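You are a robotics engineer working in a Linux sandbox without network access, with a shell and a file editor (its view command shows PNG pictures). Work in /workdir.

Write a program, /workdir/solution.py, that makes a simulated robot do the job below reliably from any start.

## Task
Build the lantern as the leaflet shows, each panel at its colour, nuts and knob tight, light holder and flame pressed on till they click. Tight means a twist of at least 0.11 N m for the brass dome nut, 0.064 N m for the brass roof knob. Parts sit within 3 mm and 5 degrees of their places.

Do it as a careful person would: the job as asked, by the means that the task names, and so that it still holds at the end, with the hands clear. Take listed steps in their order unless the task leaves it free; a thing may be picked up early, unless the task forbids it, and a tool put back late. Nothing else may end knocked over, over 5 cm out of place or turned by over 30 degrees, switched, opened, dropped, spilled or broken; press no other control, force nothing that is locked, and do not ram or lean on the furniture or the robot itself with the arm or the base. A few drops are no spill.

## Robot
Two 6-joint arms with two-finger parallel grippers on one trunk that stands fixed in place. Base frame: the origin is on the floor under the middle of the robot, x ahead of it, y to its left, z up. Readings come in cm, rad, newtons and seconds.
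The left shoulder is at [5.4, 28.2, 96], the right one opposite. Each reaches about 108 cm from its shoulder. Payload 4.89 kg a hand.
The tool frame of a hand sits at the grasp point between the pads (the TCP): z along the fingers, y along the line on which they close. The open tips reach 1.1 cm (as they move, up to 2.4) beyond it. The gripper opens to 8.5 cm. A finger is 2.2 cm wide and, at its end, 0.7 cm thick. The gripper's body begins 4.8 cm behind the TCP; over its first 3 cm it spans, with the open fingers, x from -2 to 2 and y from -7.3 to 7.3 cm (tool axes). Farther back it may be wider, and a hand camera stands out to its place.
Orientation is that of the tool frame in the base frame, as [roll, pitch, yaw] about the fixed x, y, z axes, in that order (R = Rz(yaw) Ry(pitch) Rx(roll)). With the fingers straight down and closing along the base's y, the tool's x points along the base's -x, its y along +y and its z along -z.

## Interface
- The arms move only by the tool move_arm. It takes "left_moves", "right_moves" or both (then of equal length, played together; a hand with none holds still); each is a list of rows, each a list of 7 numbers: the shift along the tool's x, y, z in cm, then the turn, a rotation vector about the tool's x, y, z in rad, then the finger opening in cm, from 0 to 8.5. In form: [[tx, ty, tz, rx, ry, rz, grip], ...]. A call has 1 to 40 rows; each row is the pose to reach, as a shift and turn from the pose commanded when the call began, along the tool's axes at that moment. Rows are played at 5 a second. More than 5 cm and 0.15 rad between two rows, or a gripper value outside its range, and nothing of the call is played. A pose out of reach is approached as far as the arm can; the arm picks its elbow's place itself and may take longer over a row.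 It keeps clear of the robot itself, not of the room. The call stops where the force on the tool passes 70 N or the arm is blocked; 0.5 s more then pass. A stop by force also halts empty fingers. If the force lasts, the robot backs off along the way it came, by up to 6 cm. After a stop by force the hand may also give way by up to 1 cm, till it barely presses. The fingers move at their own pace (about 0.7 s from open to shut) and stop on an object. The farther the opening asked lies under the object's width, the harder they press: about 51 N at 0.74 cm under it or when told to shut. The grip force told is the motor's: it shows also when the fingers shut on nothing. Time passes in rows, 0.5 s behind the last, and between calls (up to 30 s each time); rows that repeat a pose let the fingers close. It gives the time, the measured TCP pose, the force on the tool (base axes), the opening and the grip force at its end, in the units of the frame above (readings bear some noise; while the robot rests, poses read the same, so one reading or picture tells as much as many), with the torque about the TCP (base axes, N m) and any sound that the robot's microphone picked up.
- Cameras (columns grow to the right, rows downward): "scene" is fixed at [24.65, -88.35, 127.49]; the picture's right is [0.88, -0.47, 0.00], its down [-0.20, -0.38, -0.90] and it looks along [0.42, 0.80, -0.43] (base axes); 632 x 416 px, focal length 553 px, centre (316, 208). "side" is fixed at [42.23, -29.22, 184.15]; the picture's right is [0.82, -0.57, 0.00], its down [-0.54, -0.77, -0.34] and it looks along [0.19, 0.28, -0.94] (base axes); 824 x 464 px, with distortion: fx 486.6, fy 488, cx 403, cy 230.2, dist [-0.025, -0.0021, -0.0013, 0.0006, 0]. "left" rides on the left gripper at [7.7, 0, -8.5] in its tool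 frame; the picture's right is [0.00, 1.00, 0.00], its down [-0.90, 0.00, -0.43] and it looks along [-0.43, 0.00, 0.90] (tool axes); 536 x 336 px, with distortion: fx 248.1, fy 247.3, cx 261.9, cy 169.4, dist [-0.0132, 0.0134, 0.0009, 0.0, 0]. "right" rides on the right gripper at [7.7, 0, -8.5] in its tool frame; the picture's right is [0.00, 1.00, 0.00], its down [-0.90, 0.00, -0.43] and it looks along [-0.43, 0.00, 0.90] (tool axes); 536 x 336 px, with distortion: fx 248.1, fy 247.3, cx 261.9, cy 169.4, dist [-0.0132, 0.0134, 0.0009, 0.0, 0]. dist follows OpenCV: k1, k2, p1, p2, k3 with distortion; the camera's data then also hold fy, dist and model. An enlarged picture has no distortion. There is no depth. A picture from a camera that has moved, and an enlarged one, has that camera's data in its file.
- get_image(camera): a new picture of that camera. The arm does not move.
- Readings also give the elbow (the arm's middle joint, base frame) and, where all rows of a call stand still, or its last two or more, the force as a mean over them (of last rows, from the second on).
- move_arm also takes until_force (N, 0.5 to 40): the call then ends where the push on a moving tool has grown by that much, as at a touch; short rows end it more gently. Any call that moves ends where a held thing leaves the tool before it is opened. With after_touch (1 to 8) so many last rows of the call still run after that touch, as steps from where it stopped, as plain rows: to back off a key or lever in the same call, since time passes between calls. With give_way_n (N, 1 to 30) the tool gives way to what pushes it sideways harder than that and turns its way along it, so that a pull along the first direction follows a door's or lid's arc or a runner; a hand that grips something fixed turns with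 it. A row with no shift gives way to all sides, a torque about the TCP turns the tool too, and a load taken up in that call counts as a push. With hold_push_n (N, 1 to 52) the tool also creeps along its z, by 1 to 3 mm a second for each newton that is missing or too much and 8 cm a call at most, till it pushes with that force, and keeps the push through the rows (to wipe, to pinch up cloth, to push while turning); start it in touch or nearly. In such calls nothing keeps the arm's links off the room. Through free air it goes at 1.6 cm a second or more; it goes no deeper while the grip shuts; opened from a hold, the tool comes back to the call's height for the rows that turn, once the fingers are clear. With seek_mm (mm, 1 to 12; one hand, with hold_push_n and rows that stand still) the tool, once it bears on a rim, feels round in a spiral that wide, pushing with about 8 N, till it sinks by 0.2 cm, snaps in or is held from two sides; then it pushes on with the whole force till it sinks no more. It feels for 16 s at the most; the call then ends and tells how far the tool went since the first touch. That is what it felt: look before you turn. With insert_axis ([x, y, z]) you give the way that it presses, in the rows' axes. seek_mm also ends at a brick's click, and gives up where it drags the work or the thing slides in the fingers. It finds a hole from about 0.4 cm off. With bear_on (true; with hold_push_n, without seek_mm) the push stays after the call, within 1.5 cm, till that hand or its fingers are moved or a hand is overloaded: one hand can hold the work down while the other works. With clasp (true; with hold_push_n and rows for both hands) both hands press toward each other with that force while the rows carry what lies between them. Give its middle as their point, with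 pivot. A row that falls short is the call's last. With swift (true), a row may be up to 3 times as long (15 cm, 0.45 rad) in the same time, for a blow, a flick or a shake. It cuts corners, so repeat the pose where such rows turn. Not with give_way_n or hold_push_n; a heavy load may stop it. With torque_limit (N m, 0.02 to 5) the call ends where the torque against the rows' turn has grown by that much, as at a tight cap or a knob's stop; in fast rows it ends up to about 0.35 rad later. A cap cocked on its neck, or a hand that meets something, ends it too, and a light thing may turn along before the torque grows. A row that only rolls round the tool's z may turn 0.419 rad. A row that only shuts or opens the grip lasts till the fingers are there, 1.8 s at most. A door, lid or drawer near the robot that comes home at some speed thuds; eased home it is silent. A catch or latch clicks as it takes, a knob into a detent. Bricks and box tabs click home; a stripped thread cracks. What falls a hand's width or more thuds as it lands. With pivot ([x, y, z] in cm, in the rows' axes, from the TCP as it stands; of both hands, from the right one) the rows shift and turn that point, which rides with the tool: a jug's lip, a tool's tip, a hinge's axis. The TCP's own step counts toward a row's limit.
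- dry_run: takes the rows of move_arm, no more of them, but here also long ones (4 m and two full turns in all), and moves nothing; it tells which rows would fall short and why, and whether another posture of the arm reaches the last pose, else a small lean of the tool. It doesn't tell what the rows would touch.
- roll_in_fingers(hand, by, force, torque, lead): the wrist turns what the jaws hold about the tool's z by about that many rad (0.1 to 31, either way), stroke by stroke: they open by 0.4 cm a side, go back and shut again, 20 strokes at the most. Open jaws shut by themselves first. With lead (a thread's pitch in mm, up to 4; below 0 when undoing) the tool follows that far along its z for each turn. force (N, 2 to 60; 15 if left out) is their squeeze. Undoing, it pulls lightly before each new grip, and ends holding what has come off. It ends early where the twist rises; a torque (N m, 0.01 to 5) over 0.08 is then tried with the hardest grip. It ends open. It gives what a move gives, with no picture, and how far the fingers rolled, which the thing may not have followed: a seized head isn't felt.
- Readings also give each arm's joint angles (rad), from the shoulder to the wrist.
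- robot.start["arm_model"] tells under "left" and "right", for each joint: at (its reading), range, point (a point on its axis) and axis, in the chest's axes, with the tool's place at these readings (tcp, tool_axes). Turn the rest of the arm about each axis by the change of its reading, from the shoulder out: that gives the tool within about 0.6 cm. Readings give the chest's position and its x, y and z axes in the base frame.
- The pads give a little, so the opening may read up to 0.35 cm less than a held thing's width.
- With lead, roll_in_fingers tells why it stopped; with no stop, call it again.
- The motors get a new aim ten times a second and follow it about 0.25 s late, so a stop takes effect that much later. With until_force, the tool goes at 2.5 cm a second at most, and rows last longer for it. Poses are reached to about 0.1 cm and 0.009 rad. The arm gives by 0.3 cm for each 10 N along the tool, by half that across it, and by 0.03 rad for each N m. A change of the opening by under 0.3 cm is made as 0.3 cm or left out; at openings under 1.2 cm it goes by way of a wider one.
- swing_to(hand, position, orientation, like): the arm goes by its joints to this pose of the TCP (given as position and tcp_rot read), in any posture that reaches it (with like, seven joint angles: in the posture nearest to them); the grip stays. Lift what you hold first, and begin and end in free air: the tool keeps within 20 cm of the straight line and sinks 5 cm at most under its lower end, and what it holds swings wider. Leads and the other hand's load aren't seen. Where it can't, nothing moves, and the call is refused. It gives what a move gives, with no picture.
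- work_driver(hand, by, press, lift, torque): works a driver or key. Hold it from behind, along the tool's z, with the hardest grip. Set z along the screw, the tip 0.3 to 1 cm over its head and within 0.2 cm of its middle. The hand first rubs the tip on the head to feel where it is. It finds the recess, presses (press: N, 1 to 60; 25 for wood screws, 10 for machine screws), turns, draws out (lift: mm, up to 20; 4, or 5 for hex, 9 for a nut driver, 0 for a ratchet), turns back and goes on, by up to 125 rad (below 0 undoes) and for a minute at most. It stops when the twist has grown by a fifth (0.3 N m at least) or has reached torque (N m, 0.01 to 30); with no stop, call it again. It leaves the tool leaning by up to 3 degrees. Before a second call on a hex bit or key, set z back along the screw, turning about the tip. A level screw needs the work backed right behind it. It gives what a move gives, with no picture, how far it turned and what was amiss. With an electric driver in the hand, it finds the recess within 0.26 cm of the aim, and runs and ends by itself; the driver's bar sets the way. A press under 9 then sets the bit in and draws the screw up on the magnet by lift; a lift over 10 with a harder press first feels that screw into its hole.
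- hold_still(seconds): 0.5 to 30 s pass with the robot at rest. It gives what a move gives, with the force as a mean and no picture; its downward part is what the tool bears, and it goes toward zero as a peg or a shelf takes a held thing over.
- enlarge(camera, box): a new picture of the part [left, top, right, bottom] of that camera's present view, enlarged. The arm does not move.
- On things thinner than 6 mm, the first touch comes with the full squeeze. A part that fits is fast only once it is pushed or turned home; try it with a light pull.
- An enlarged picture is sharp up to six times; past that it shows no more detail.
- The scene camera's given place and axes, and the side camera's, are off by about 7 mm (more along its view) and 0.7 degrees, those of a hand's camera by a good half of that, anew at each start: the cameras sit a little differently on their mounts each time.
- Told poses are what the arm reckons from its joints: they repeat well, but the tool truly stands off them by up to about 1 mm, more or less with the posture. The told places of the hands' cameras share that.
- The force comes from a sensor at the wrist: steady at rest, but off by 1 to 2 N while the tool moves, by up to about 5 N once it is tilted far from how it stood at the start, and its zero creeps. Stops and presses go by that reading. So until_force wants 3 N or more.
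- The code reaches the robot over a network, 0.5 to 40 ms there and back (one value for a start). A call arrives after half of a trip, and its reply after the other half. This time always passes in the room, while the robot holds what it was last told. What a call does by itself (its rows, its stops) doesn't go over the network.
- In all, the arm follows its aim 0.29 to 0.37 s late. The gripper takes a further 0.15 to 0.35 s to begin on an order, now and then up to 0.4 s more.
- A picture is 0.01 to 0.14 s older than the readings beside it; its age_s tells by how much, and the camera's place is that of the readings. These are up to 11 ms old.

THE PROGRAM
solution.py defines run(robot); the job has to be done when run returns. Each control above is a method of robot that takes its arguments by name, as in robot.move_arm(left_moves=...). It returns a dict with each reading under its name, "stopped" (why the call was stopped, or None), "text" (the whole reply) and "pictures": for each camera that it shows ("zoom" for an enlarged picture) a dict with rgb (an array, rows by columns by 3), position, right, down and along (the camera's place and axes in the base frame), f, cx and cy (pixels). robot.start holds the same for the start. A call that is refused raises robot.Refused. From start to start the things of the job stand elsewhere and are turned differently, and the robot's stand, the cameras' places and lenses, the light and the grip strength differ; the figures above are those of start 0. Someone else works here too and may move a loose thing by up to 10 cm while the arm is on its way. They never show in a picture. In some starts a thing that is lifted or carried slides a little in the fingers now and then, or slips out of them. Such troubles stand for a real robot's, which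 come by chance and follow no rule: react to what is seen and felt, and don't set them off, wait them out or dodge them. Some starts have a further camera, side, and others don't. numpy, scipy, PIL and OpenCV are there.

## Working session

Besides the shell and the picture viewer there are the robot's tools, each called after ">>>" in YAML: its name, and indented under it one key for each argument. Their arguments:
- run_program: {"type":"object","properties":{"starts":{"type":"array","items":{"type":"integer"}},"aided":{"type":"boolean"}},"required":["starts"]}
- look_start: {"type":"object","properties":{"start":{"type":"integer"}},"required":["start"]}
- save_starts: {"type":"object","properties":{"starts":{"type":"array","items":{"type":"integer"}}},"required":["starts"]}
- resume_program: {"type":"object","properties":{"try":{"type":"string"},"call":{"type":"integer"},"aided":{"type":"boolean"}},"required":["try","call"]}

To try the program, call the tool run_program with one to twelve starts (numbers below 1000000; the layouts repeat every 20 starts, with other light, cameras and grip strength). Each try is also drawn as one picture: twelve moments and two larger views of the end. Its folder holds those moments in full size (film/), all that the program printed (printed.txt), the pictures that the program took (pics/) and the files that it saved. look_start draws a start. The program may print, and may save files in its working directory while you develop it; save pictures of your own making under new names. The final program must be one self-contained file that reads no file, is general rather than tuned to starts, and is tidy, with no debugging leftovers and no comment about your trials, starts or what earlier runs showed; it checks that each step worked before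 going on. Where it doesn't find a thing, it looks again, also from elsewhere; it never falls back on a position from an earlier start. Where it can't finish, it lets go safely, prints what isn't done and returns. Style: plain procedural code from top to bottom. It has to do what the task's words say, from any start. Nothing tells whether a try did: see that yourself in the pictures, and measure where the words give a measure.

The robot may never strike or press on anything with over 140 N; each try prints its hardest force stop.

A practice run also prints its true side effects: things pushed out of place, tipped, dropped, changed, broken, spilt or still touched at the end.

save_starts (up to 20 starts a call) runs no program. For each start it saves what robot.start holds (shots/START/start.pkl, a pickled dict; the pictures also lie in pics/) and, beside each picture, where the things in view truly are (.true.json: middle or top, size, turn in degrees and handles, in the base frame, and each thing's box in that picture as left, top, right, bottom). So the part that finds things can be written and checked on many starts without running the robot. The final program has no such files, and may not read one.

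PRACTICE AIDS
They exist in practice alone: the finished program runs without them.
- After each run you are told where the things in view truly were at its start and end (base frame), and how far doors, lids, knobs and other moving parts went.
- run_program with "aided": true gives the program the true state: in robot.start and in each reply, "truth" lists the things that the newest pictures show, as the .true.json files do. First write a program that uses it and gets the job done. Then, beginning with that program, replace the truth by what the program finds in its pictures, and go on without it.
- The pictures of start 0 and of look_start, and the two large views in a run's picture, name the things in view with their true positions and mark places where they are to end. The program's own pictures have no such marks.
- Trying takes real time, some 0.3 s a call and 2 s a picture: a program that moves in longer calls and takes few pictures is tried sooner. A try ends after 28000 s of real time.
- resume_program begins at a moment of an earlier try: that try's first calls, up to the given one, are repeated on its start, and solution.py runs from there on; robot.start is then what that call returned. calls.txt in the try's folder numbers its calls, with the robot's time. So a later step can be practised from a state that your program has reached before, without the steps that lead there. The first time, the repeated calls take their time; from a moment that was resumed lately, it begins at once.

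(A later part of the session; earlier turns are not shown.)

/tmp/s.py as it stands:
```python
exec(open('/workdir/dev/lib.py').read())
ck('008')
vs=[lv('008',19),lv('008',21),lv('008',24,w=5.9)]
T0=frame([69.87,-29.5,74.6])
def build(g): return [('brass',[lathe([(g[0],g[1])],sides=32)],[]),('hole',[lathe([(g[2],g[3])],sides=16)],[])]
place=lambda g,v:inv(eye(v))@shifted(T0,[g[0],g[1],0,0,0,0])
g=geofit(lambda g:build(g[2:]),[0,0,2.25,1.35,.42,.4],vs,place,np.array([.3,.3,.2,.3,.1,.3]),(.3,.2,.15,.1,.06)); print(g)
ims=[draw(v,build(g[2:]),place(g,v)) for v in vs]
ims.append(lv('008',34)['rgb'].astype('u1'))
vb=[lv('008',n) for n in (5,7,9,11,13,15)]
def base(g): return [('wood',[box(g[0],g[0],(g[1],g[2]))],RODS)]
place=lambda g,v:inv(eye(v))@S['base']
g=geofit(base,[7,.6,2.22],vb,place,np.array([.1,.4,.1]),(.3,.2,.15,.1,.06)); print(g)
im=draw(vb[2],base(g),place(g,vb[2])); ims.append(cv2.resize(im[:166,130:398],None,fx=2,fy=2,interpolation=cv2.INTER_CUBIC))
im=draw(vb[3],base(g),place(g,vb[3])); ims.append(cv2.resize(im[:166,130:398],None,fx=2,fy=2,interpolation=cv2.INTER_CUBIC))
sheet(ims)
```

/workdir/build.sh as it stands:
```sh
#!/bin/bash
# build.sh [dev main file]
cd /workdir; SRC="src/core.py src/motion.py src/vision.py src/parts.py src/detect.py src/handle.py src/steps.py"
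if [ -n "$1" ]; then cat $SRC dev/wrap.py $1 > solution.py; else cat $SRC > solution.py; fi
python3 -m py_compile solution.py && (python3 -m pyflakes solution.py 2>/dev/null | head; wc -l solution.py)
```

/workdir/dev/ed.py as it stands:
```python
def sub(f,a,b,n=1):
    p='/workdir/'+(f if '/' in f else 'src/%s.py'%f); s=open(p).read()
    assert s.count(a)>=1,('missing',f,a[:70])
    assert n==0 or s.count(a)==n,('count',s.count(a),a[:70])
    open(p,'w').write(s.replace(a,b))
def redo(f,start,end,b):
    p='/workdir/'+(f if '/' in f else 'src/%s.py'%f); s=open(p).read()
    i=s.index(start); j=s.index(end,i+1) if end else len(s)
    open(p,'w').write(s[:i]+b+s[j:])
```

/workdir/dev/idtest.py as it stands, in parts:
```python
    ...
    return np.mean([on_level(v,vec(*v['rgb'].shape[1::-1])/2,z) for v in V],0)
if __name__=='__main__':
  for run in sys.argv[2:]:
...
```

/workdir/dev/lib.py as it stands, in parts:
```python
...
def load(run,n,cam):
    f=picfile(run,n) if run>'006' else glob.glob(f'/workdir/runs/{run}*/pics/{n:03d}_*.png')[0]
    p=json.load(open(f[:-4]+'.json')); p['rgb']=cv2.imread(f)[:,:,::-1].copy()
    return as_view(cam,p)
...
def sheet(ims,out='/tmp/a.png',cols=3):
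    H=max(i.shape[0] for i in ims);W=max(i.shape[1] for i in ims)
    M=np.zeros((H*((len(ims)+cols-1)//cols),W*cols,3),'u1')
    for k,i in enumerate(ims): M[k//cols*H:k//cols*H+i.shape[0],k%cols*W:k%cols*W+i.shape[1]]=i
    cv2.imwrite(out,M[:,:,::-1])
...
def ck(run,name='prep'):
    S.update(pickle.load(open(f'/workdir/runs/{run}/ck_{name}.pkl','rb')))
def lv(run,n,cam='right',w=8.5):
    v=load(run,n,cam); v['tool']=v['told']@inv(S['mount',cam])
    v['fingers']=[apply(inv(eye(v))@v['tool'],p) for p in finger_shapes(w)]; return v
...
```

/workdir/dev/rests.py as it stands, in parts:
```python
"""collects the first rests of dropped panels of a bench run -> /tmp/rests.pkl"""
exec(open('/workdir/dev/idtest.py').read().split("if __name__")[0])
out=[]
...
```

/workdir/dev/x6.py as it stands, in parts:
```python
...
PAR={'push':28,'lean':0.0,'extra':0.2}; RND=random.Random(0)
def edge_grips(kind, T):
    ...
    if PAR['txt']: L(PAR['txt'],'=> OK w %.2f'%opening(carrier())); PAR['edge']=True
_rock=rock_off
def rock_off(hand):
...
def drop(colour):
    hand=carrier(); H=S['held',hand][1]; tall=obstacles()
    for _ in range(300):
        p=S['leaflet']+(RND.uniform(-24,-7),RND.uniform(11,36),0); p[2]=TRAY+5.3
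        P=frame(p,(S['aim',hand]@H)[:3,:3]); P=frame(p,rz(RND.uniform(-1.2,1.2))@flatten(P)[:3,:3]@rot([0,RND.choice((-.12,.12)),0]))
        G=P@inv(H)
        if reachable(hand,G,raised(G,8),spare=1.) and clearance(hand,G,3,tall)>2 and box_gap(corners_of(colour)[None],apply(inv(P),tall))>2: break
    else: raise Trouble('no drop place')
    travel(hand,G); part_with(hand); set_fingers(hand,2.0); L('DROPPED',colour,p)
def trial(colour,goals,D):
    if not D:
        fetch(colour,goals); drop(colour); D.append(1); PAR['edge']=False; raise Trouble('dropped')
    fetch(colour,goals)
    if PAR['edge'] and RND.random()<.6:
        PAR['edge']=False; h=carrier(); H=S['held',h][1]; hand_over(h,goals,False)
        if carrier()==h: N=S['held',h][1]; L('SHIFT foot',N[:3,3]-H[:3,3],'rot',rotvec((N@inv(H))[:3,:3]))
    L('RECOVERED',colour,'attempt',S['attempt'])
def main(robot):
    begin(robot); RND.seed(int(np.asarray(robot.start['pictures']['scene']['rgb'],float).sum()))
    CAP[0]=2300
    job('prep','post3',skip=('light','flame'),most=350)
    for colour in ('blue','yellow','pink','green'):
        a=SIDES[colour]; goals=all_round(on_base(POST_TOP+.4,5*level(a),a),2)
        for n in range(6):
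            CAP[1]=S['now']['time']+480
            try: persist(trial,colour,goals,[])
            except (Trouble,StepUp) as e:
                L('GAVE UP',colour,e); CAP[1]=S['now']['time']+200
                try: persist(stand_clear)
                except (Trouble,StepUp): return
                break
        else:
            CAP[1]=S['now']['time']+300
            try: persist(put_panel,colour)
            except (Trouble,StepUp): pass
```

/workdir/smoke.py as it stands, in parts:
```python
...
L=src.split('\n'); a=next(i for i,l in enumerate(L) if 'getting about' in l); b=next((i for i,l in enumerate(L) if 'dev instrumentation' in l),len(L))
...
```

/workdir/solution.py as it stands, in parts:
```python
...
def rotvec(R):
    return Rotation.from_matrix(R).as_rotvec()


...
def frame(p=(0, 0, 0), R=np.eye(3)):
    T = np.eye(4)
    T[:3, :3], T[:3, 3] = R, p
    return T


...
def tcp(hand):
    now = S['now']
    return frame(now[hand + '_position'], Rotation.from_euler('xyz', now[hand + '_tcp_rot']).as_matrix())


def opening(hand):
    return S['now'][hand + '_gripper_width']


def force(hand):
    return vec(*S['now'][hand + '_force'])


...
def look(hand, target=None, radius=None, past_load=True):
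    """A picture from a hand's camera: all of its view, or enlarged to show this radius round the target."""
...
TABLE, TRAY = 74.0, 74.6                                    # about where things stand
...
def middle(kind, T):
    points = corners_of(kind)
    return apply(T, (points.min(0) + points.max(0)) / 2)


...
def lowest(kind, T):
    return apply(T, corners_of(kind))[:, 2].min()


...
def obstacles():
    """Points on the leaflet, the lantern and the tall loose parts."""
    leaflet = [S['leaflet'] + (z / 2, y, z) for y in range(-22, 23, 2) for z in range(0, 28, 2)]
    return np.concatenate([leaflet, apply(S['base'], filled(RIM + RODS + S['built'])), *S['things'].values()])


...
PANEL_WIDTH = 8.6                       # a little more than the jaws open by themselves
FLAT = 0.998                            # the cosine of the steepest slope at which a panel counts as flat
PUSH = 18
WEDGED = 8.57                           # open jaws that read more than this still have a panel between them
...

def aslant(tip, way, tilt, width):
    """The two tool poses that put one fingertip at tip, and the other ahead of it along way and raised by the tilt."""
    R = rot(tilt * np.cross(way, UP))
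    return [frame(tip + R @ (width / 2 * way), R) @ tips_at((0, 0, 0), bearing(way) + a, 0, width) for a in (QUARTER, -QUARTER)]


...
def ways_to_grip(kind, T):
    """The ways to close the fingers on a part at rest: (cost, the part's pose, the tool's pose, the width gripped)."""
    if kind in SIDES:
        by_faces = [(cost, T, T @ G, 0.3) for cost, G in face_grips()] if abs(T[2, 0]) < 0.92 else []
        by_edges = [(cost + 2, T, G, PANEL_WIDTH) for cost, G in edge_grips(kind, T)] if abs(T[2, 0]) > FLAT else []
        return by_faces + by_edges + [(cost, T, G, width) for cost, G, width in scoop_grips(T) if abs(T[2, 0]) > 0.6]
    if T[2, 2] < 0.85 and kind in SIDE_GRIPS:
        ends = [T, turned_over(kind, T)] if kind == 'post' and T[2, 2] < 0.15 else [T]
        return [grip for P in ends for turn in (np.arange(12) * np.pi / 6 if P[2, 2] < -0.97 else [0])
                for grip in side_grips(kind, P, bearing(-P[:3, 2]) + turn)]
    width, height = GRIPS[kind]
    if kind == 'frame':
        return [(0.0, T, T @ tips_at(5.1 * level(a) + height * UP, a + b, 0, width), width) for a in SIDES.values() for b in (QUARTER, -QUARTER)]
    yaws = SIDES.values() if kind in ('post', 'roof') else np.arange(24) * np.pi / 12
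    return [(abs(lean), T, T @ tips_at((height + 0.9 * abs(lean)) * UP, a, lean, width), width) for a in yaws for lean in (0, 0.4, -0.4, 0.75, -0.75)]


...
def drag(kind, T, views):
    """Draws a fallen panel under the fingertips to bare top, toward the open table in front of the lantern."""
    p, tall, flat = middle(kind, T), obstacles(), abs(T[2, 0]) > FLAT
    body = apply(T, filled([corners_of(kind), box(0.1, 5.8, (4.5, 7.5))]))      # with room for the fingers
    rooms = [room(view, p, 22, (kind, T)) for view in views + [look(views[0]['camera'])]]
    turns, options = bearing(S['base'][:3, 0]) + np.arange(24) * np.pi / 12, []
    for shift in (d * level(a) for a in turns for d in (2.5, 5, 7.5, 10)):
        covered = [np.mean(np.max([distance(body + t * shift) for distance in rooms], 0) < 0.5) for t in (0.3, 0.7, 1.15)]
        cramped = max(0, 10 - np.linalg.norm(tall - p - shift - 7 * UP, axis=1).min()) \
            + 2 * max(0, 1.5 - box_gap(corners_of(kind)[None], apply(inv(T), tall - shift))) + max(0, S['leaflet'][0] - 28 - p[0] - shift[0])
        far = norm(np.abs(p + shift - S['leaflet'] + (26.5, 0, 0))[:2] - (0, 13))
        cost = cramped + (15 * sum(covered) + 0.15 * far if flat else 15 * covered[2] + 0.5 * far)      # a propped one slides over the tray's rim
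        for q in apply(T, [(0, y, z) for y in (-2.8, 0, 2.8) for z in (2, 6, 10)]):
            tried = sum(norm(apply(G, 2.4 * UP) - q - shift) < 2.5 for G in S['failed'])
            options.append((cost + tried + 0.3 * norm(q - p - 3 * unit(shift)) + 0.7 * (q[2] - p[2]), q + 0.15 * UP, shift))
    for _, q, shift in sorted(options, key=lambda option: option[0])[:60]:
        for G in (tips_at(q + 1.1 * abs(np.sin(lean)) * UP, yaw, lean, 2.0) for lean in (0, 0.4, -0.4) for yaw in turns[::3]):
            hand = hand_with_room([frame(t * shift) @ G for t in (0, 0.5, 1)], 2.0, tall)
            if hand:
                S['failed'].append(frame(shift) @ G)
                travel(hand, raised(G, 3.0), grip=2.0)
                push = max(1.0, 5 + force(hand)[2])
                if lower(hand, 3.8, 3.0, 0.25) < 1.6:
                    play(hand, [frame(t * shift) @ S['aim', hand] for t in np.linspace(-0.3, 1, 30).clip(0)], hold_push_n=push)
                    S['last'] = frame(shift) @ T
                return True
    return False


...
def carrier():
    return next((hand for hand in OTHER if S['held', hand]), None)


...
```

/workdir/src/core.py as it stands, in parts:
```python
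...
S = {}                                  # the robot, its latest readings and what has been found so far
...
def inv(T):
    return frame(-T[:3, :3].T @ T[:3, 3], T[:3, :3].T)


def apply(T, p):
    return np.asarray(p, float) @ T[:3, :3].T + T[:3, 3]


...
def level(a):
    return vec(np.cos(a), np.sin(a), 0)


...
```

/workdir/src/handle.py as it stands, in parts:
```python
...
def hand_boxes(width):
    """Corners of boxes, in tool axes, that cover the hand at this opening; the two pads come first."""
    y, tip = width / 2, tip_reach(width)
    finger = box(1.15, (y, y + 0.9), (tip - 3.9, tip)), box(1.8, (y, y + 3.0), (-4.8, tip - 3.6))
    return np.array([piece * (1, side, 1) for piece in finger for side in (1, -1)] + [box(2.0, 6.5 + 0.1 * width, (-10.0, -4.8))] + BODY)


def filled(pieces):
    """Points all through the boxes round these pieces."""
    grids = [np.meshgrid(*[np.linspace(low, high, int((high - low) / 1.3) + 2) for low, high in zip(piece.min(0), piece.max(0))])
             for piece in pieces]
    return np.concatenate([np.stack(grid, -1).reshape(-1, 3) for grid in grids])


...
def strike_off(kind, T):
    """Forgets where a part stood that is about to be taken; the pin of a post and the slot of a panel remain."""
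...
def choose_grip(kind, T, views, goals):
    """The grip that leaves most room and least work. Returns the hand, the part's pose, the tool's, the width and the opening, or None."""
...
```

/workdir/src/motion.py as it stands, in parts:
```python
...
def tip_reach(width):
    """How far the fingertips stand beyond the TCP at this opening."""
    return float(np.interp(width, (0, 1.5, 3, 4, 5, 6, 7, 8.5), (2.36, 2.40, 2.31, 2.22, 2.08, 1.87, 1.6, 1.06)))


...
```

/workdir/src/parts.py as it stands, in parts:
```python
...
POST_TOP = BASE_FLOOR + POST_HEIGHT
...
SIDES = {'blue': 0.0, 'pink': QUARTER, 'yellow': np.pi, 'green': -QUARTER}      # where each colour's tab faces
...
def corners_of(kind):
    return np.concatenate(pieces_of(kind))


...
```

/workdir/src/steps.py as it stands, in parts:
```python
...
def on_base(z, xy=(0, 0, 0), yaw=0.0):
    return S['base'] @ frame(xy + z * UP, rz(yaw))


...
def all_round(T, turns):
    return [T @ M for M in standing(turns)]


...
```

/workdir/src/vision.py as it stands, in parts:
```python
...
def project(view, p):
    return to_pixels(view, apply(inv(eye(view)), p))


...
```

```bash
cd /workdir && timeout 560 python3 dev/rests.py 027 > /tmp/o.txt 2>&1; cut -c10- /tmp/o.txt | paste - - | tail -30
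```

```text
72 343 blue 1.75 [69.7 -4.1 75.7] slope 0.250 low 74.02 high 77.00	72 567 yellow 1.72 [72.1  4.4 75.5] slope 0.158 low 74.27 high 76.45
72 812 pink 1.93 [68.8  9.  75.8] slope 0.221 low 74.69 high 76.59	72 1055 green 1.76 [84.9  5.4 76.2] slope 0.158 low 75.04 high 77.05
73 386 blue 1.84 [82.3  5.4 74.2] slope 0.012 low 73.95 high 74.10	73 473 blue 1.74 [58.9 16.7 75.9] slope 0.208 low 74.43 high 77.11
73 692 yellow 1.74 [75.6 10.3 75.1] slope 0.110 low 74.28 high 75.65	73 783 yellow 1.83 [81.   2.7 74.2] slope 0.028 low 73.95 high 74.24
73 1006 pink 1.84 [71.4 18.2 76.2] slope 0.227 low 74.74 high 77.34	74 339 blue 1.85 [71.7 -3.5 75.1] slope 0.131 low 74.27 high 75.63
74 565 yellow 1.70 [76.9 -2.9 76.2] slope 0.181 low 74.88 high 77.30	74 801 pink 1.76 [77.4  4.1 76.7] slope 0.023 low 76.47 high 76.70
74 1034 green 1.83 [80.8 -3.7 76.6] slope 0.199 low 75.13 high 77.84	75 376 blue 1.83 [75.4 12.1 75.3] slope 0.126 low 74.25 high 76.08
75 612 yellow 1.69 [77.1 14.6 75.6] slope 0.131 low 74.53 high 76.33	75 800 yellow 1.92 [63.9  4.6 74.6] slope 0.013 low 74.41 high 74.57
75 920 yellow 1.92 [72.2 10.5 74.6] slope 0.057 low 74.05 high 74.78	75 1022 yellow 1.93 [64.6 23.2 75.9] slope 0.213 low 74.80 high 76.71
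76 382 blue 1.84 [83.8 16.5 75. ] slope 0.039 low 74.69 high 75.07	76 617 yellow 1.90 [76.6 11.8 75. ] slope 0.081 low 74.29 high 75.42
76 803 yellow 1.79 [83.9  7.  74.5] slope 0.028 low 74.17 high 74.47	76 929 yellow 1.92 [74.6  6.3 74.3] slope 0.025 low 74.01 high 74.37
76 1039 yellow 1.91 [70.8 11.4 74.3] slope 0.016 low 74.05 high 74.27	77 382 blue 1.84 [85.5 -8.5 74.4] slope 0.025 low 74.06 high 74.36
77 570 yellow 1.59 [86.6 15.5 76. ] slope 0.197 low 74.53 high 77.23	77 800 pink 1.78 [65.  -3.6 75.1] slope 0.122 low 74.01 high 75.80
77 1041 green 1.93 [68.5 12.2 75.1] slope 0.124 low 74.08 high 75.83	78 314 blue 1.80 [81.2  5.  75.2] slope 0.034 low 74.87 high 75.31
78 535 yellow 1.93 [66.4 -4.4 74.4] slope 0.016 low 74.14 high 74.35	78 637 yellow 1.92 [73.9 -6.7 74.4] slope 0.013 low 74.13 high 74.32
78 832 yellow 1.89 [62.   1.3 75.3] slope 0.116 low 74.31 high 75.94	78 921 yellow 1.82 [71.6  6.5 76. ] slope 0.192 low 74.72 high 77.07
79 444 blue 1.86 [79.  -0.3 75.5] slope 0.191 low 74.00 high 76.75	79 551 blue 1.86 [80.8 -0.  75.4] slope 0.195 low 74.02 high 76.53
79 783 yellow 1.70 [87.4 24.8 76.3] slope 0.184 low 74.82 high 77.50	80 448 blue 1.85 [86.9  0.2 74.2] slope 0.014 low 73.96 high 74.14
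80 626 blue 1.85 [60.9  6.7 75.3] slope 0.180 low 73.97 high 76.38	80 843 yellow 1.79 [61.3 10.1 76.1] slope 0.170 low 74.71 high 77.19
80 1082 pink 1.87 [69.5  7.  76. ] slope 0.196 low 74.63 high 77.07	81 632 yellow 1.91 [84.4  5.9 76.2] slope 0.264 low 74.86 high 77.17
81 844 pink 1.91 [81.8  3.4 76.5] slope 0.017 low 76.21 high 76.45	81 1061 green 1.64 [78.7 -2.2 76. ] slope 0.173 low 74.67 high 77.01
82 315 blue 1.84 [74.4  0.4 75.2] slope 0.111 low 74.20 high 75.83	82 564 blue 1.85 [71.3 -4.  74.2] slope 0.020 low 73.94 high 74.21
82 688 blue 1.80 [76.9 -4.3 75.6] slope 0.228 low 74.04 high 76.81	82 905 yellow 1.86 [76.1  3.  75.4] slope 0.146 low 74.18 high 76.25
82 1147 pink 1.92 [72.5 12.5 76.4] slope 0.015 low 76.20 high 76.34	83 300 blue 1.84 [72.4  0.7 75.9] slope 0.248 low 74.65 high 76.79
83 534 yellow 1.92 [ 81.9 -10.2  74.2] slope 0.028 low 73.87 high 74.21	83 759 pink 1.91 [70.1  7.3 76.6] slope 0.272 low 74.51 high 78.38
83 1044 green 1.88 [55.9 -8.3 75.5] slope 0.205 low 74.34 high 76.36	
```

```bash
cd /workdir && cat > dev/plantest.py <<'E'
exec(open('/workdir/dev/idtest.py').read().split("if __name__")[0])
R=pickle.load(open('/tmp/rests.pkl','rb')); ims=[]
for run,c,kind,q,T,ns,cam in R:
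    ck(run,'post3'); V=[lv(run,n,cam) for n in ns]; S['failed']=[]
    for k in SIDES:
        if (k,0) in S['things']: strike_off(k,T)
        if k==kind: break
    a=SIDES[kind]; goals=all_round(on_base(POST_TOP+.4,5*level(a),a),2)
    t=time.time(); r=choose_grip(kind,T,V,goals); t=time.time()-t
    txt='%s %d sl %.2f hi %.1f '%(run[-2:],c,np.arccos(abs(T[2,0])),apply(T,corners_of(kind))[:,2].max()-.3)
    im=np.ascontiguousarray(V[-1]['rgb'].clip(0,255).astype('u1'))
    if r:
        h,P,G,w,gap=r; H=inv(G)@T
        edge=min(apply(H,filled([corners_of(kind)])),key=lambda p:p[2]+9*(abs(p[0])>1.1))
        txt+='%s w %.1f gap %.1f t %.2f d %.1f'%(h[0],w,gap,np.arccos(-G[2,2]),tip_reach(gap)-edge[2])
        for b in hand_boxes(gap)[:5]:
            uv=project(V[-1],apply(G,b)); cv2.polylines(im,[cv2.convexHull(uv.astype('i4'))],True,(255,0,255),1)
    else: txt+='NONE'
    print(txt,'%.1fs'%t,flush=True)
    im=cv2.resize(im,(300,188)); cv2.putText(im,txt[:7]+txt[22:],(2,12),0,.4,(255,255,0),1); ims.append(im)
sheet(ims[:48],cols=6)
E
timeout 560 python3 dev/plantest.py > /tmp/o.txt 2>&1; paste - - < /tmp/o.txt | tail -30
```

```text
72 343 sl 0.25 hi 77.0 l w 1.0 gap 2.4 t 0.70 d 0.7 0.5s	72 567 sl 0.16 hi 76.4 l w 1.5 gap 2.9 t 0.85 d 1.7 0.4s
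72 812 sl 0.22 hi 76.6 l w 2.9 gap 4.3 t 0.40 d 1.7 1.0s	72 1055 sl 0.16 hi 77.0 l w 1.9 gap 3.3 t 0.70 d 1.7 0.7s
73 386 sl 0.01 hi 74.1 l w 8.6 gap 8.5 t 0.09 d 0.4 0.2s	73 473 sl 0.21 hi 77.1 l w 2.2 gap 3.6 t 0.70 d 1.7 1.0s
73 692 sl 0.11 hi 75.7 l w 1.0 gap 1.7 t 0.85 d 0.9 0.3s	73 783 sl 0.03 hi 74.2 l w 8.6 gap 8.5 t 0.12 d 0.3 0.2s
73 1006 sl 0.23 hi 77.3 l w 1.7 gap 3.1 t 0.70 d 1.7 0.8s	74 339 sl 0.13 hi 75.6 l w 2.1 gap 3.5 t 0.40 d 0.9 1.4s
74 565 sl 0.18 hi 77.3 l w 2.7 gap 4.1 t 0.70 d 1.7 0.3s	74 801 sl 0.02 hi 76.7 l w 3.4 gap 4.8 t 0.55 d 1.7 1.3s
74 1034 sl 0.20 hi 77.8 l w 1.8 gap 3.2 t 0.70 d 1.7 0.6s	75 376 sl 0.13 hi 76.1 l w 1.4 gap 2.8 t 0.70 d 1.0 0.9s
75 612 sl 0.13 hi 76.3 l w 1.5 gap 2.2 t 0.85 d 1.7 0.4s	75 800 sl 0.01 hi 74.6 NONE 0.5s
75 920 sl 0.06 hi 74.8 l w 8.6 gap 8.5 t 0.09 d 0.6 0.1s	75 1022 sl 0.21 hi 76.7 l w 1.7 gap 3.1 t 0.70 d 1.7 0.7s
76 382 sl 0.04 hi 75.1 l w 8.6 gap 8.5 t 0.13 d 0.3 0.1s	76 617 sl 0.08 hi 75.4 l w 1.3 gap 2.7 t 0.55 d 0.4 0.5s
76 803 sl 0.03 hi 74.5 l w 8.6 gap 8.5 t 0.12 d 0.3 0.1s	76 929 sl 0.03 hi 74.4 l w 8.6 gap 8.5 t 0.10 d 0.4 0.1s
76 1039 sl 0.02 hi 74.3 NONE 0.5s	77 382 sl 0.03 hi 74.4 NONE 0.2s
77 570 sl 0.20 hi 77.2 l w 5.2 gap 6.6 t 0.40 d 1.4 1.4s	77 800 sl 0.12 hi 75.8 l w 1.4 gap 2.8 t 0.55 d 0.7 0.3s
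77 1041 sl 0.12 hi 75.8 l w 1.6 gap 3.0 t 0.55 d 0.9 0.3s	78 314 sl 0.03 hi 75.3 l w 8.6 gap 8.5 t 0.13 d 0.3 0.2s
78 535 sl 0.02 hi 74.3 l w 8.6 gap 8.5 t 0.10 d 0.3 0.1s	78 637 sl 0.01 hi 74.3 NONE 0.5s
78 832 sl 0.12 hi 75.9 l w 1.2 gap 2.6 t 0.70 d 0.9 1.2s	78 921 sl 0.19 hi 77.1 l w 3.2 gap 4.6 t 0.40 d 1.7 0.5s
79 444 sl 0.19 hi 76.7 l w 1.2 gap 2.6 t 0.70 d 0.5 0.3s	79 551 sl 0.19 hi 76.5 l w 1.5 gap 2.2 t 0.85 d 1.2 0.4s
79 783 sl 0.18 hi 77.5 l w 3.7 gap 5.1 t 0.40 d 1.7 1.5s	80 448 sl 0.01 hi 74.1 l w 8.6 gap 8.5 t 0.09 d 0.4 0.1s
80 626 sl 0.18 hi 76.4 l w 2.3 gap 3.7 t 0.40 d 1.1 1.1s	80 843 sl 0.17 hi 77.2 l w 2.1 gap 3.5 t 0.70 d 1.7 0.8s
80 1082 sl 0.20 hi 77.1 l w 3.1 gap 4.5 t 0.40 d 1.7 0.6s	81 632 sl 0.26 hi 77.2 l w 2.7 gap 4.1 t 0.40 d 1.7 0.5s
81 844 sl 0.02 hi 76.5 l w 2.5 gap 3.9 t 0.70 d 1.5 1.7s	81 1061 sl 0.17 hi 77.0 l w 1.4 gap 2.8 t 0.70 d 0.7 0.9s
82 315 sl 0.11 hi 75.8 l w 0.9 gap 2.3 t 0.85 d 0.7 0.3s	82 564 sl 0.02 hi 74.2 NONE 0.5s
82 688 sl 0.23 hi 76.8 l w 1.5 gap 2.9 t 0.55 d 0.3 1.2s	82 905 sl 0.15 hi 76.3 l w 1.3 gap 2.0 t 0.85 d 1.4 0.4s
82 1147 sl 0.01 hi 76.3 l w 8.6 gap 8.5 t 0.11 d 0.3 1.1s	83 300 sl 0.25 hi 76.8 l w 2.1 gap 3.5 t 0.55 d 1.7 0.5s
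83 534 sl 0.03 hi 74.2 l w 8.6 gap 8.5 t 0.09 d 0.5 0.1s	83 759 sl 0.27 hi 78.4 r w 1.4 gap 2.1 t 0.85 d 1.8 0.7s
83 1044 sl 0.21 hi 76.4 l w 2.1 gap 3.5 t 0.55 d 1.6 0.5s	
```

View /tmp/a.png

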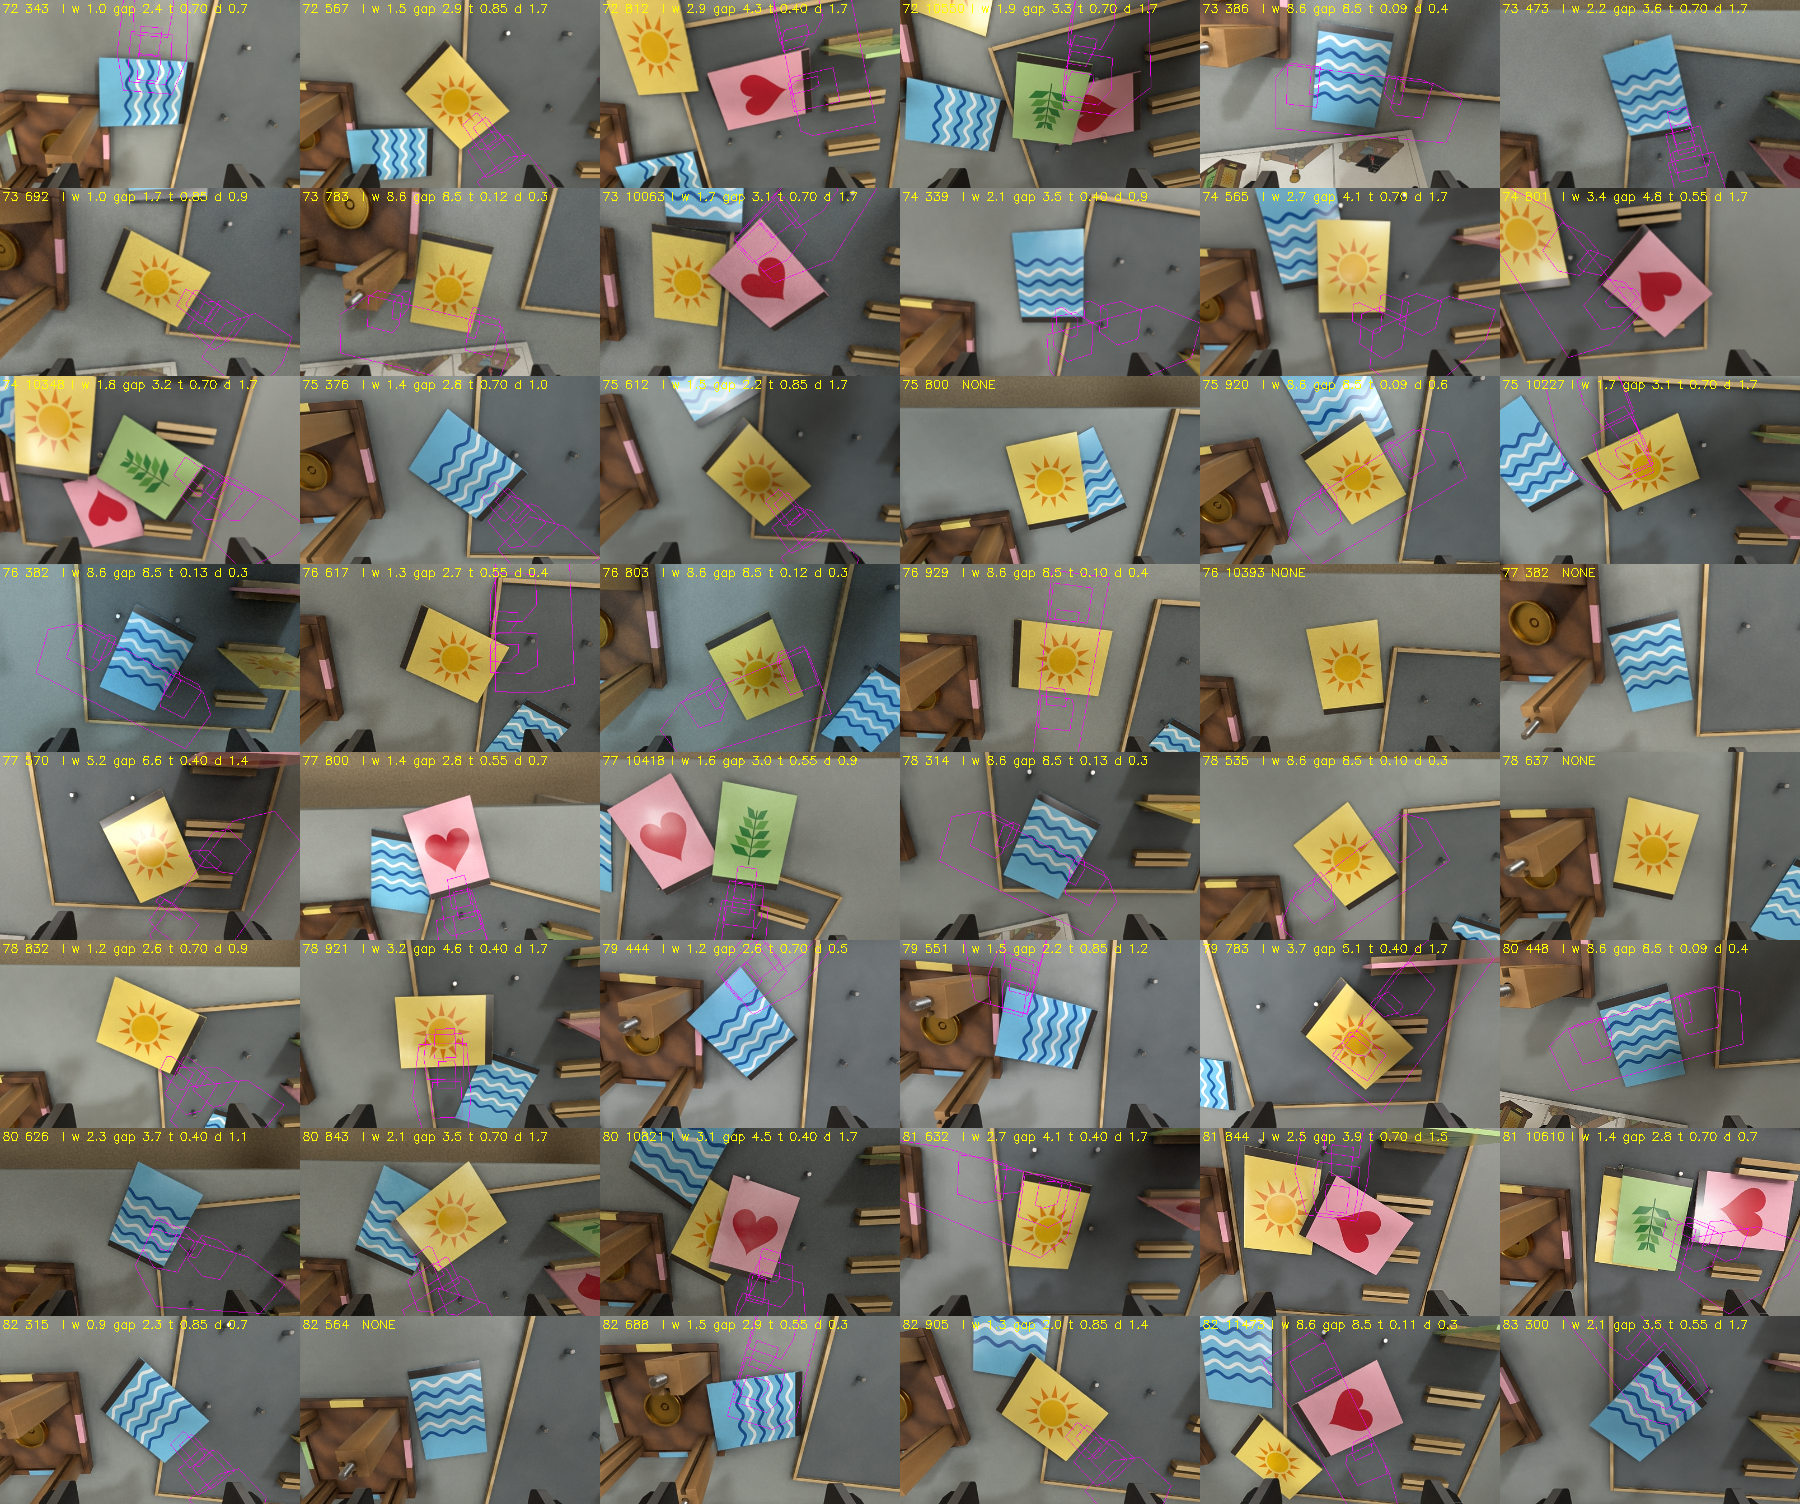

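```bash
cd /workdir && cat > /tmp/e3.py <<'E'
exec(open('/workdir/dev/ed.py').read())
sub('handle',"""for cost, G in edge_grips(kind, T)] if abs(T[2, 0]) > FLAT else []""","""for cost, G in edge_grips(kind, T)] if lies_flat(kind, T) else []""")
sub('handle',"""FLAT = 0.998                            # the cosine of the steepest slope at which a panel counts as flat
""","")
sub('handle',"""def aslant(tip""","""def lies_flat(kind, T):
    return abs(T[2, 0]) > 0.998 and lowest(kind, T) < TRAY + 0.5


def aslant(tip""")
sub('handle',"obstacles(), abs(T[2, 0]) > FLAT","obstacles(), lies_flat(kind, T)")
s=open('/workdir/dev/x6.py').read()
head=s[:s.index("PAR={")]; tail=s[s.index("_rock=rock_off"):]
mid='''PAR={'txt':None}; RND=random.Random(0)
_straddle=straddle
def straddle(hand,kind,T):
    global PUSH
    z=apply(S['aim',hand],np.concatenate(hand_boxes(8.5)[:2]))[:,2].min(); PUSH=18 if z<74.4 else RND.choice((12,18,28))
    r=_straddle(hand,kind,T); G=tcp(hand)
    PAR['txt']='TRIAL edge %s push %d z0 %.2f slope %.3f along %.0f | w %.2f tips %s'%('table' if z<74.4 else 'tray',PUSH,z,np.arccos(abs(T[2,0])),apply(inv(T),G[:3,3])[2]-6,opening(hand),apply(G,[(0,s*4.3,1.06) for s in(1,-1)])[:,2])
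    look(hand,apply(tcp(hand),(0,0,1)),6)
    return r
_scoop=scoop
def scoop(hand,kind,T,G):
    global set_fingers
    sf=set_fingers; PAR['txt']='TRIAL scoop %s t %.2f slope %.2f hi %.1f gap %.1f'%(hand[0],np.arccos(-G[2,2]),np.arccos(abs(T[2,0])),apply(T,corners_of(kind))[:,2].max()-.3,opening(hand))
    def sf1(h,w):
        M=tcp(h); e=min(apply(inv(M)@T,filled([corners_of(kind)])),key=lambda p:p[2]+9*(abs(p[0])>1.1))
        PAR['txt']+=' d %.1f tipz %.2f F%s'%(tip_reach(opening(h))-e[2],apply(M,np.concatenate(hand_boxes(opening(h))[:2]))[:,2].min(),force(h).round(0))
        look(h,apply(M,(0,0,2)),4); sf(h,w); PAR['txt']+=' | shut %.2f F%s'%(opening(h),force(h).round(0))
    set_fingers=sf1
    try: r=_scoop(hand,kind,T,G)
    finally: set_fingers=sf
    PAR['txt']+=' | up %.2f'%opening(hand); look(hand)
    return r
_take=take
def take(kind,*a):
    PAR.update(txt=None)
    try: _take(kind,*a)
    except Trouble as e:
        if PAR['txt']: L(PAR['txt'],'=> FAIL',e)
        raise
    if PAR['txt']: L(PAR['txt'],'=> OK w %.2f'%opening(carrier()))
_strip2=by_strip
def by_strip(kind,P,views):
    if carrier():
        h=carrier(); T=tcp(h)@S['held',h][1]; L('  OFFBY',tcp(h)[:3,:3].T@(middle(kind,P)-middle(kind,T)),'rot',tcp(h)[:3,:3].T@rotvec(P[:3,:3]@T[:3,:3].T))
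    return _strip2(kind,P,views)
'''
tail=tail.replace("RND.uniform(11,36)","RND.uniform(12,41)").replace("; PAR['edge']=False; raise","; raise").replace("+480","+400")
tail=tail[:tail.index("    if PAR['edge'] and")]+tail[tail.index("    L('RECOVERED'"):]
open('/workdir/dev/x7.py','w').write(head+mid+tail)
E
python3 /tmp/e3.py && ./build.sh dev/x7.py && sed -i 's/CAP\[0\]=2300/CAP[0]=900/' solution.py && timeout 500 python3 -u smoke.py 0.01 1 | tail -5; grep -c . /tmp/smoke/log.txt; grep -n "Error\|TRIAL\|DROPPED" /tmp/smoke/log.txt | head; cat smoke.py | head -50
```

```text
2246 solution.py
TIME UP
calls 901 cpu 12 real 11
656
225: 266  266.0 DROPPED blue [77.17 12.1  79.9 ]
248: 296  296.0 TRIAL edge table push 18 z0 73.87 slope 0.000 along -0 | w 8.50 tips [73.95 73.78] => OK w 8.60
287: 363  363.0 DROPPED blue [65.37  0.61 79.9 ]
310: 391  391.0 TRIAL edge table push 18 z0 73.57 slope 0.000 along -0 | w 8.50 tips [73.65 73.48] => OK w 8.60
366: 467  467.0 TRIAL edge table push 18 z0 73.87 slope 0.000 along -0 | w 8.50 tips [73.95 73.78] => OK w 8.60
378: 488  488.0 DROPPED blue [66.2 18.1 79.9]
401: 516  516.0 TRIAL edge table push 18 z0 73.87 slope 0.000 along 3 | w 8.50 tips [73.78 73.95] => OK w 8.60
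440: 582  582.0 DROPPED blue [77.43  3.81 79.9 ]
463: 610  610.0 TRIAL edge table push 18 z0 73.87 slope 0.000 along -0 | w 8.50 tips [73.95 73.78] => OK w 8.60
502: 677  677.0 DROPPED blue [68.5  11.27 79.9 ]
"""runs solution.py on a mock robot to catch plain programming errors; smoke.py [trouble rate] [seeds]"""
import sys,os,pickle,random,inspect,numpy as np,io,contextlib
from scipy.spatial.transform import Rotation
rate=float(sys.argv[1]) if len(sys.argv)>1 else 0; seeds=int(sys.argv[2]) if len(sys.argv)>2 else 1
src=open('/workdir/solution.py').read(); os.makedirs('/tmp/smoke',exist_ok=True); os.chdir('/tmp/smoke')
hit=set()
def tracer(fr,ev,arg):
    if fr.f_code.co_filename!='solution.py' or fr.f_code.co_name in FAST: return None
    def loc(fr,ev,arg):
        hit.add(fr.f_lineno); return loc
    return loc
FAST={'vec','norm','unit','wrap','rot','rotvec','rz','frame','inv','apply','bearing','level','posture','<genexpr>','<lambda>','reachable','hand_gap','hand_boxes','filled','box','lowest','clearance','<listcomp>','down','middle','corners_of','pieces_of','tips_at','tip_reach','sample','raised','shifted'}
def callers(): 
    f=sys._getframe(); out=[]
    while f: out.append(f); f=f.f_back
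    return out
for seed in range(seeds):
    rnd=random.Random(seed); G={}; exec(compile(src,'solution.py','exec'),G); S=G['S']
    frame,apply,rz,vec=G['frame'],G['apply'],G['rz'],G['vec']
    start=pickle.load(open('/workdir/shots/0/start.pkl','rb')); B=vec(74+8*(seed%2),-12,74)
    start['truth']=[dict(name='lantern base',centre=[*B[:2],81.9],yaw=-90,tilt=0,foot_top_z=[74,89.7])]
    class Fake:
        class Refused(Exception): pass
        def __init__(s):
            s.start=start; s.T={h:frame(start[h+'_position'],Rotation.from_euler('xyz',start[h+'_tcp_rot']).as_matrix()) for h in('left','right')}
            s.w={'left':8.5,'right':8.5}; s.hold={'left':0,'right':0}; s.t=0
        def rep(s,stopped=None,text=''):
            s.t+=1; r={'time':s.t,'stopped':stopped,'text':text,'pictures':{}}
            for h,T in s.T.items():
                r.update({h+'_position':list(T[:3,3]),h+'_tcp_rot':list(Rotation.from_matrix(T[:3,:3]).as_euler('xyz')),h+'_gripper_width':s.w[h],h+'_force':[0,0,0],h+'_gripper_force':50*bool(s.hold[h]),h+'_wrist_torque':[0,0,0]})
            return r
        def move_arm(s,**k):
            stop=None; fs=callers(); names=[f.f_code.co_name for f in fs]
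            for h in('left','right'):
                rows=k.get(h+'_moves')
                if not rows: continue
                assert 1<=len(rows)<=40 and all(type(x) is float for r in rows for x in r),rows
                prev=np.zeros(7)
                for r in np.array(rows):
                    assert np.linalg.norm(r[:3]-prev[:3])<=5 and (Rotation.from_rotvec(r[3:6]).inv()*Rotation.from_rotvec(prev[3:6])).magnitude()<=.1501 and 0<=r[6]<=8.5,(r,prev); prev=r
                r=np.array(rows[-1])
                if 'until_force' in k and 'lower' in names:
                    up=fs[names.index('lower')+1]; n=up.f_code.co_name
                    if n in('set_down','press') or n=='seat' and 'twist' in up.f_locals or rnd.random()<rate*3:
                        d=2.5 if n=='set_down' else .6; stop='touch'; r[:3]*=max(0,1-d/max(np.linalg.norm(r[:3]),d))
                s.T[h]=s.T[h]@frame(r[:3],G['rot'](r[3:6]))
                if 'close_on' in names and fs[names.index('close_on')].f_locals['hand']==h: s.hold[h]=fs[names.index('close_on')].f_locals['width']
                if r[6]>min(8.4,s.hold[h]+.1): s.hold[h]=0
                if s.hold[h] and S['held',h] and rnd.random()<rate: s.hold[h]=0; stop='the held thing left the tool'
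                s.w[h]=max(r[6],s.hold[h])
```

```bash
cd /workdir && sed -n 50,110p smoke.py | cut -c1-260
```

```text
                s.w[h]=max(r[6],s.hold[h])
            return s.rep(stop,'heard: snap' if k.get('hold_push_n',0)>20 else '')
        def roll_in_fingers(s,**k):
            s.hold['right']=0; s.w['right']=2.6
            return s.rep(None if rnd.random()<.4 else 'the twist at the wrist rose to the torque asked for')
        def hold_still(s,**k): return s.rep()
        def enlarge(s,camera,box):
            assert 0<=box[0]<box[2]<=536 and 0<=box[1]<box[3]<=336,box
            r=s.rep(); E=s.T[camera]@S['mount',camera]
            r['pictures']['zoom']=dict(rgb=np.full((84,134,3),120,'u1'),position=E[:3,3],right=E[:3,0],down=E[:3,1],along=E[:3,2],f=62,cx=67,cy=42); return r
    def fit(model,place,spread,views,reaches=None,x=None):
        for v in views:
            T=place(np.zeros(len(spread)),v); G['outline'](v,model[0][1],model[0][2],T)
        return np.zeros(len(spread)),(.9 if rnd.random()>rate else .1)
    AT={'base':(0,0),'holder':(-6,-16),'light':(-5,-25),'flame':(0,-32),'post':(-10,25),'frame':(7,-21),'roof':(7,-36),'nut':(-11,-21),'knob':(-6,-40),'green':(-12,41),'pink':(-5,41),'yellow':(2,41),'blue':(8,41)}
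    def detect(view,kind,rests,centre,radius):
        if centre[2]>75: return []
        p=B+(*AT[kind],0 if kind=='base' else .6)
        if kind=='post' and rnd.random()<.4: p=p+(0,12,0)
        if S['last'] is not None and radius==13: p=vec(*centre[:2],74.3)
        if S['attempt'] and radius==13 and max(abs((p-B)[:2]))<14: p=B+(-10,rnd.choice((15,-17)),0)
        T=rests[12 if kind in G['SIDES'] else 0]
        if kind in('flame','knob') and S['last'] is None: T=G['LYING'][kind][rnd.randrange(16)]
        elif S['attempt'] and 'take_stock' not in [f.f_code.co_name for f in callers()]: T=rnd.choice(G['FALLEN'].get(kind,rests)[:20])
        if S['last'] is not None and radius==13 and G['lowest'](kind,S['last'])<75: T=frame(R=S['last'][:3,:3]); T=G['raised'](T,-G['lowest'](kind,T))
        want[0]=frame(p-G['middle'](kind,T)*(1,1,0))@T
        return [(.8,want[0])] if rnd.random()>rate else []
    want=[None]
    def match(views,kind,rests,p,half):
        f=next((f for f in callers() if f.f_code.co_name=='examine'),None)
        return [(.8,f.f_locals['guess'])] if f else [(.8,want[0])]
    def agreement(kind,T,views):
        fs=callers(); want=next(f for f in fs if f.f_code.co_name=='examine').f_locals['kind']
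        return .7*(kind==want)+rnd.random()*.1
    for n,f in dict(fit=fit,detect=detect,match=match,agreement=agreement).items():
        G[{'fit':'_fit','detect':'_detect','agreement':'_agree'}.get(n,n) if '_fit' in G else n]=f
    if '_fit' in G: G['cv2'].imwrite=lambda *a:0
    if os.environ.get('TRACE'): sys.settrace(tracer)
    try: G['run'](Fake())
    finally: sys.settrace(None)
    if '_fit' in G and 'Traceback' in open('log.txt').read(): print(open('log.txt').read()[-900:])
L=src.split('\n'); a=next(i for i,l in enumerate(L) if 'getting about' in l); b=next((i for i,l in enumerate(L) if 'dev instrumentation' in l),len(L))
import dis,types
lines=set()
def walk(c):
    if c.co_name not in FAST and c.co_name!='<module>': lines.update(l for _,_,l in c.co_lines() if l and l!=c.co_firstlineno)
    if c.co_name not in FAST:
        for k in c.co_consts:
            if isinstance(k,types.CodeType): walk(k)
walk(compile(src,'solution.py','exec'))
for i in sorted(lines-hit) if hit else ():
    if a<i<=b and 'raise Trouble' not in L[i-1]: print('not run',i,L[i-1].strip()[:90])
```

```bash
cd /workdir && python3 - <<'E'
s=open('smoke.py').read()
s=s.replace("        want[0]=frame(p-G['middle']","        if kind in G['SIDES'] and abs(T[2,0])>.9 and rnd.random()<.6: T=rnd.choice(G['lying'](kind,(.12,.2),20,spin=rnd.choice((0,np.pi/2))))\n        want[0]=frame(p-G['middle']")
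open('smoke.py','w').write(s)
E
sed -i 's/CAP\[0\]=900/CAP[0]=1500/' solution.py; timeout 500 python3 -u smoke.py 0.01 1 | tail -12; grep -n "Error\|TRIAL\|OFFBY\|drag\|meet to" /tmp/smoke/log.txt | head -24 | cut -c1-200
```

```text
TIME UP
calls 1501 cpu 21 real 21
248: 296  296.0 TRIAL edge table push 18 z0 73.87 slope 0.000 along -0 | w 8.50 tips [73.95 73.78] => OK w 8.60
255: 306  305.0   OFFBY [0. 0. 0.] rot [0. 0. 0.]
267: 323  322.0   OFFBY [ 0.  0. -0.] rot [ 0.  0. -0.]
275: 338  337.0   OFFBY [-0.  0. -0.] rot [0. 0. 0.]
284: 353  352.0   OFFBY [-0.  0.  0.] rot [0. 0. 0.]
310: 392  392.0 TRIAL edge table push 18 z0 73.57 slope 0.000 along -0 | w 8.50 tips [73.48 73.65] => OK w 8.60
317: 403  402.0   OFFBY [0. 0. 0.] rot [-0. -0. -0.]
329: 420  419.0   OFFBY [-0.  0. -0.] rot [ 0. -0.  0.]
337: 435  434.0   OFFBY [ 0.  0. -0.] rot [-0.  0. -0.]
346: 450  449.0   OFFBY [ 0. -0.  0.] rot [0. 0. 0.]
365: 476  475.0 drag blue
368: 481  481.0   -> drag 1.0
391: 506  506.0 TRIAL edge table push 18 z0 73.87 slope 0.000 along -0 | w 8.50 tips [73.95 73.78] => OK w 8.60
398: 516  515.0   OFFBY [-0. -0.  0.] rot [ 0. -0. -0.]
410: 533  532.0   OFFBY [ 0. -0. -0.] rot [-0.  0. -0.]
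418: 548  547.0   OFFBY [-0.  0.  0.] rot [-0. -0.  0.]
427: 563  562.0   OFFBY [-0.  0. -0.] rot [-0.  0.  0.]
453: 601  601.0 TRIAL edge table push 18 z0 73.87 slope 0.000 along -0 | w 8.50 tips [73.95 73.78] => OK w 8.60
460: 611  610.0   OFFBY [ 0. -0. -0.] rot [ 0.  0. -0.]
472: 628  627.0   OFFBY [0. 0. 0.] rot [0. 0. 0.]
480: 643  642.0   OFFBY [0. 0. 0.] rot [ 0. -0.  0.]
489: 658  657.0   OFFBY [-0. -0. -0.] rot [-0.  0. -0.]
515: 696  696.0 TRIAL edge table push 18 z0 73.87 slope 0.000 along -0 | w 8.50 tips [73.95 73.78] => OK w 8.60
522: 706  705.0   OFFBY [-0.  0. -0.] rot [ 0. -0. -0.]
```

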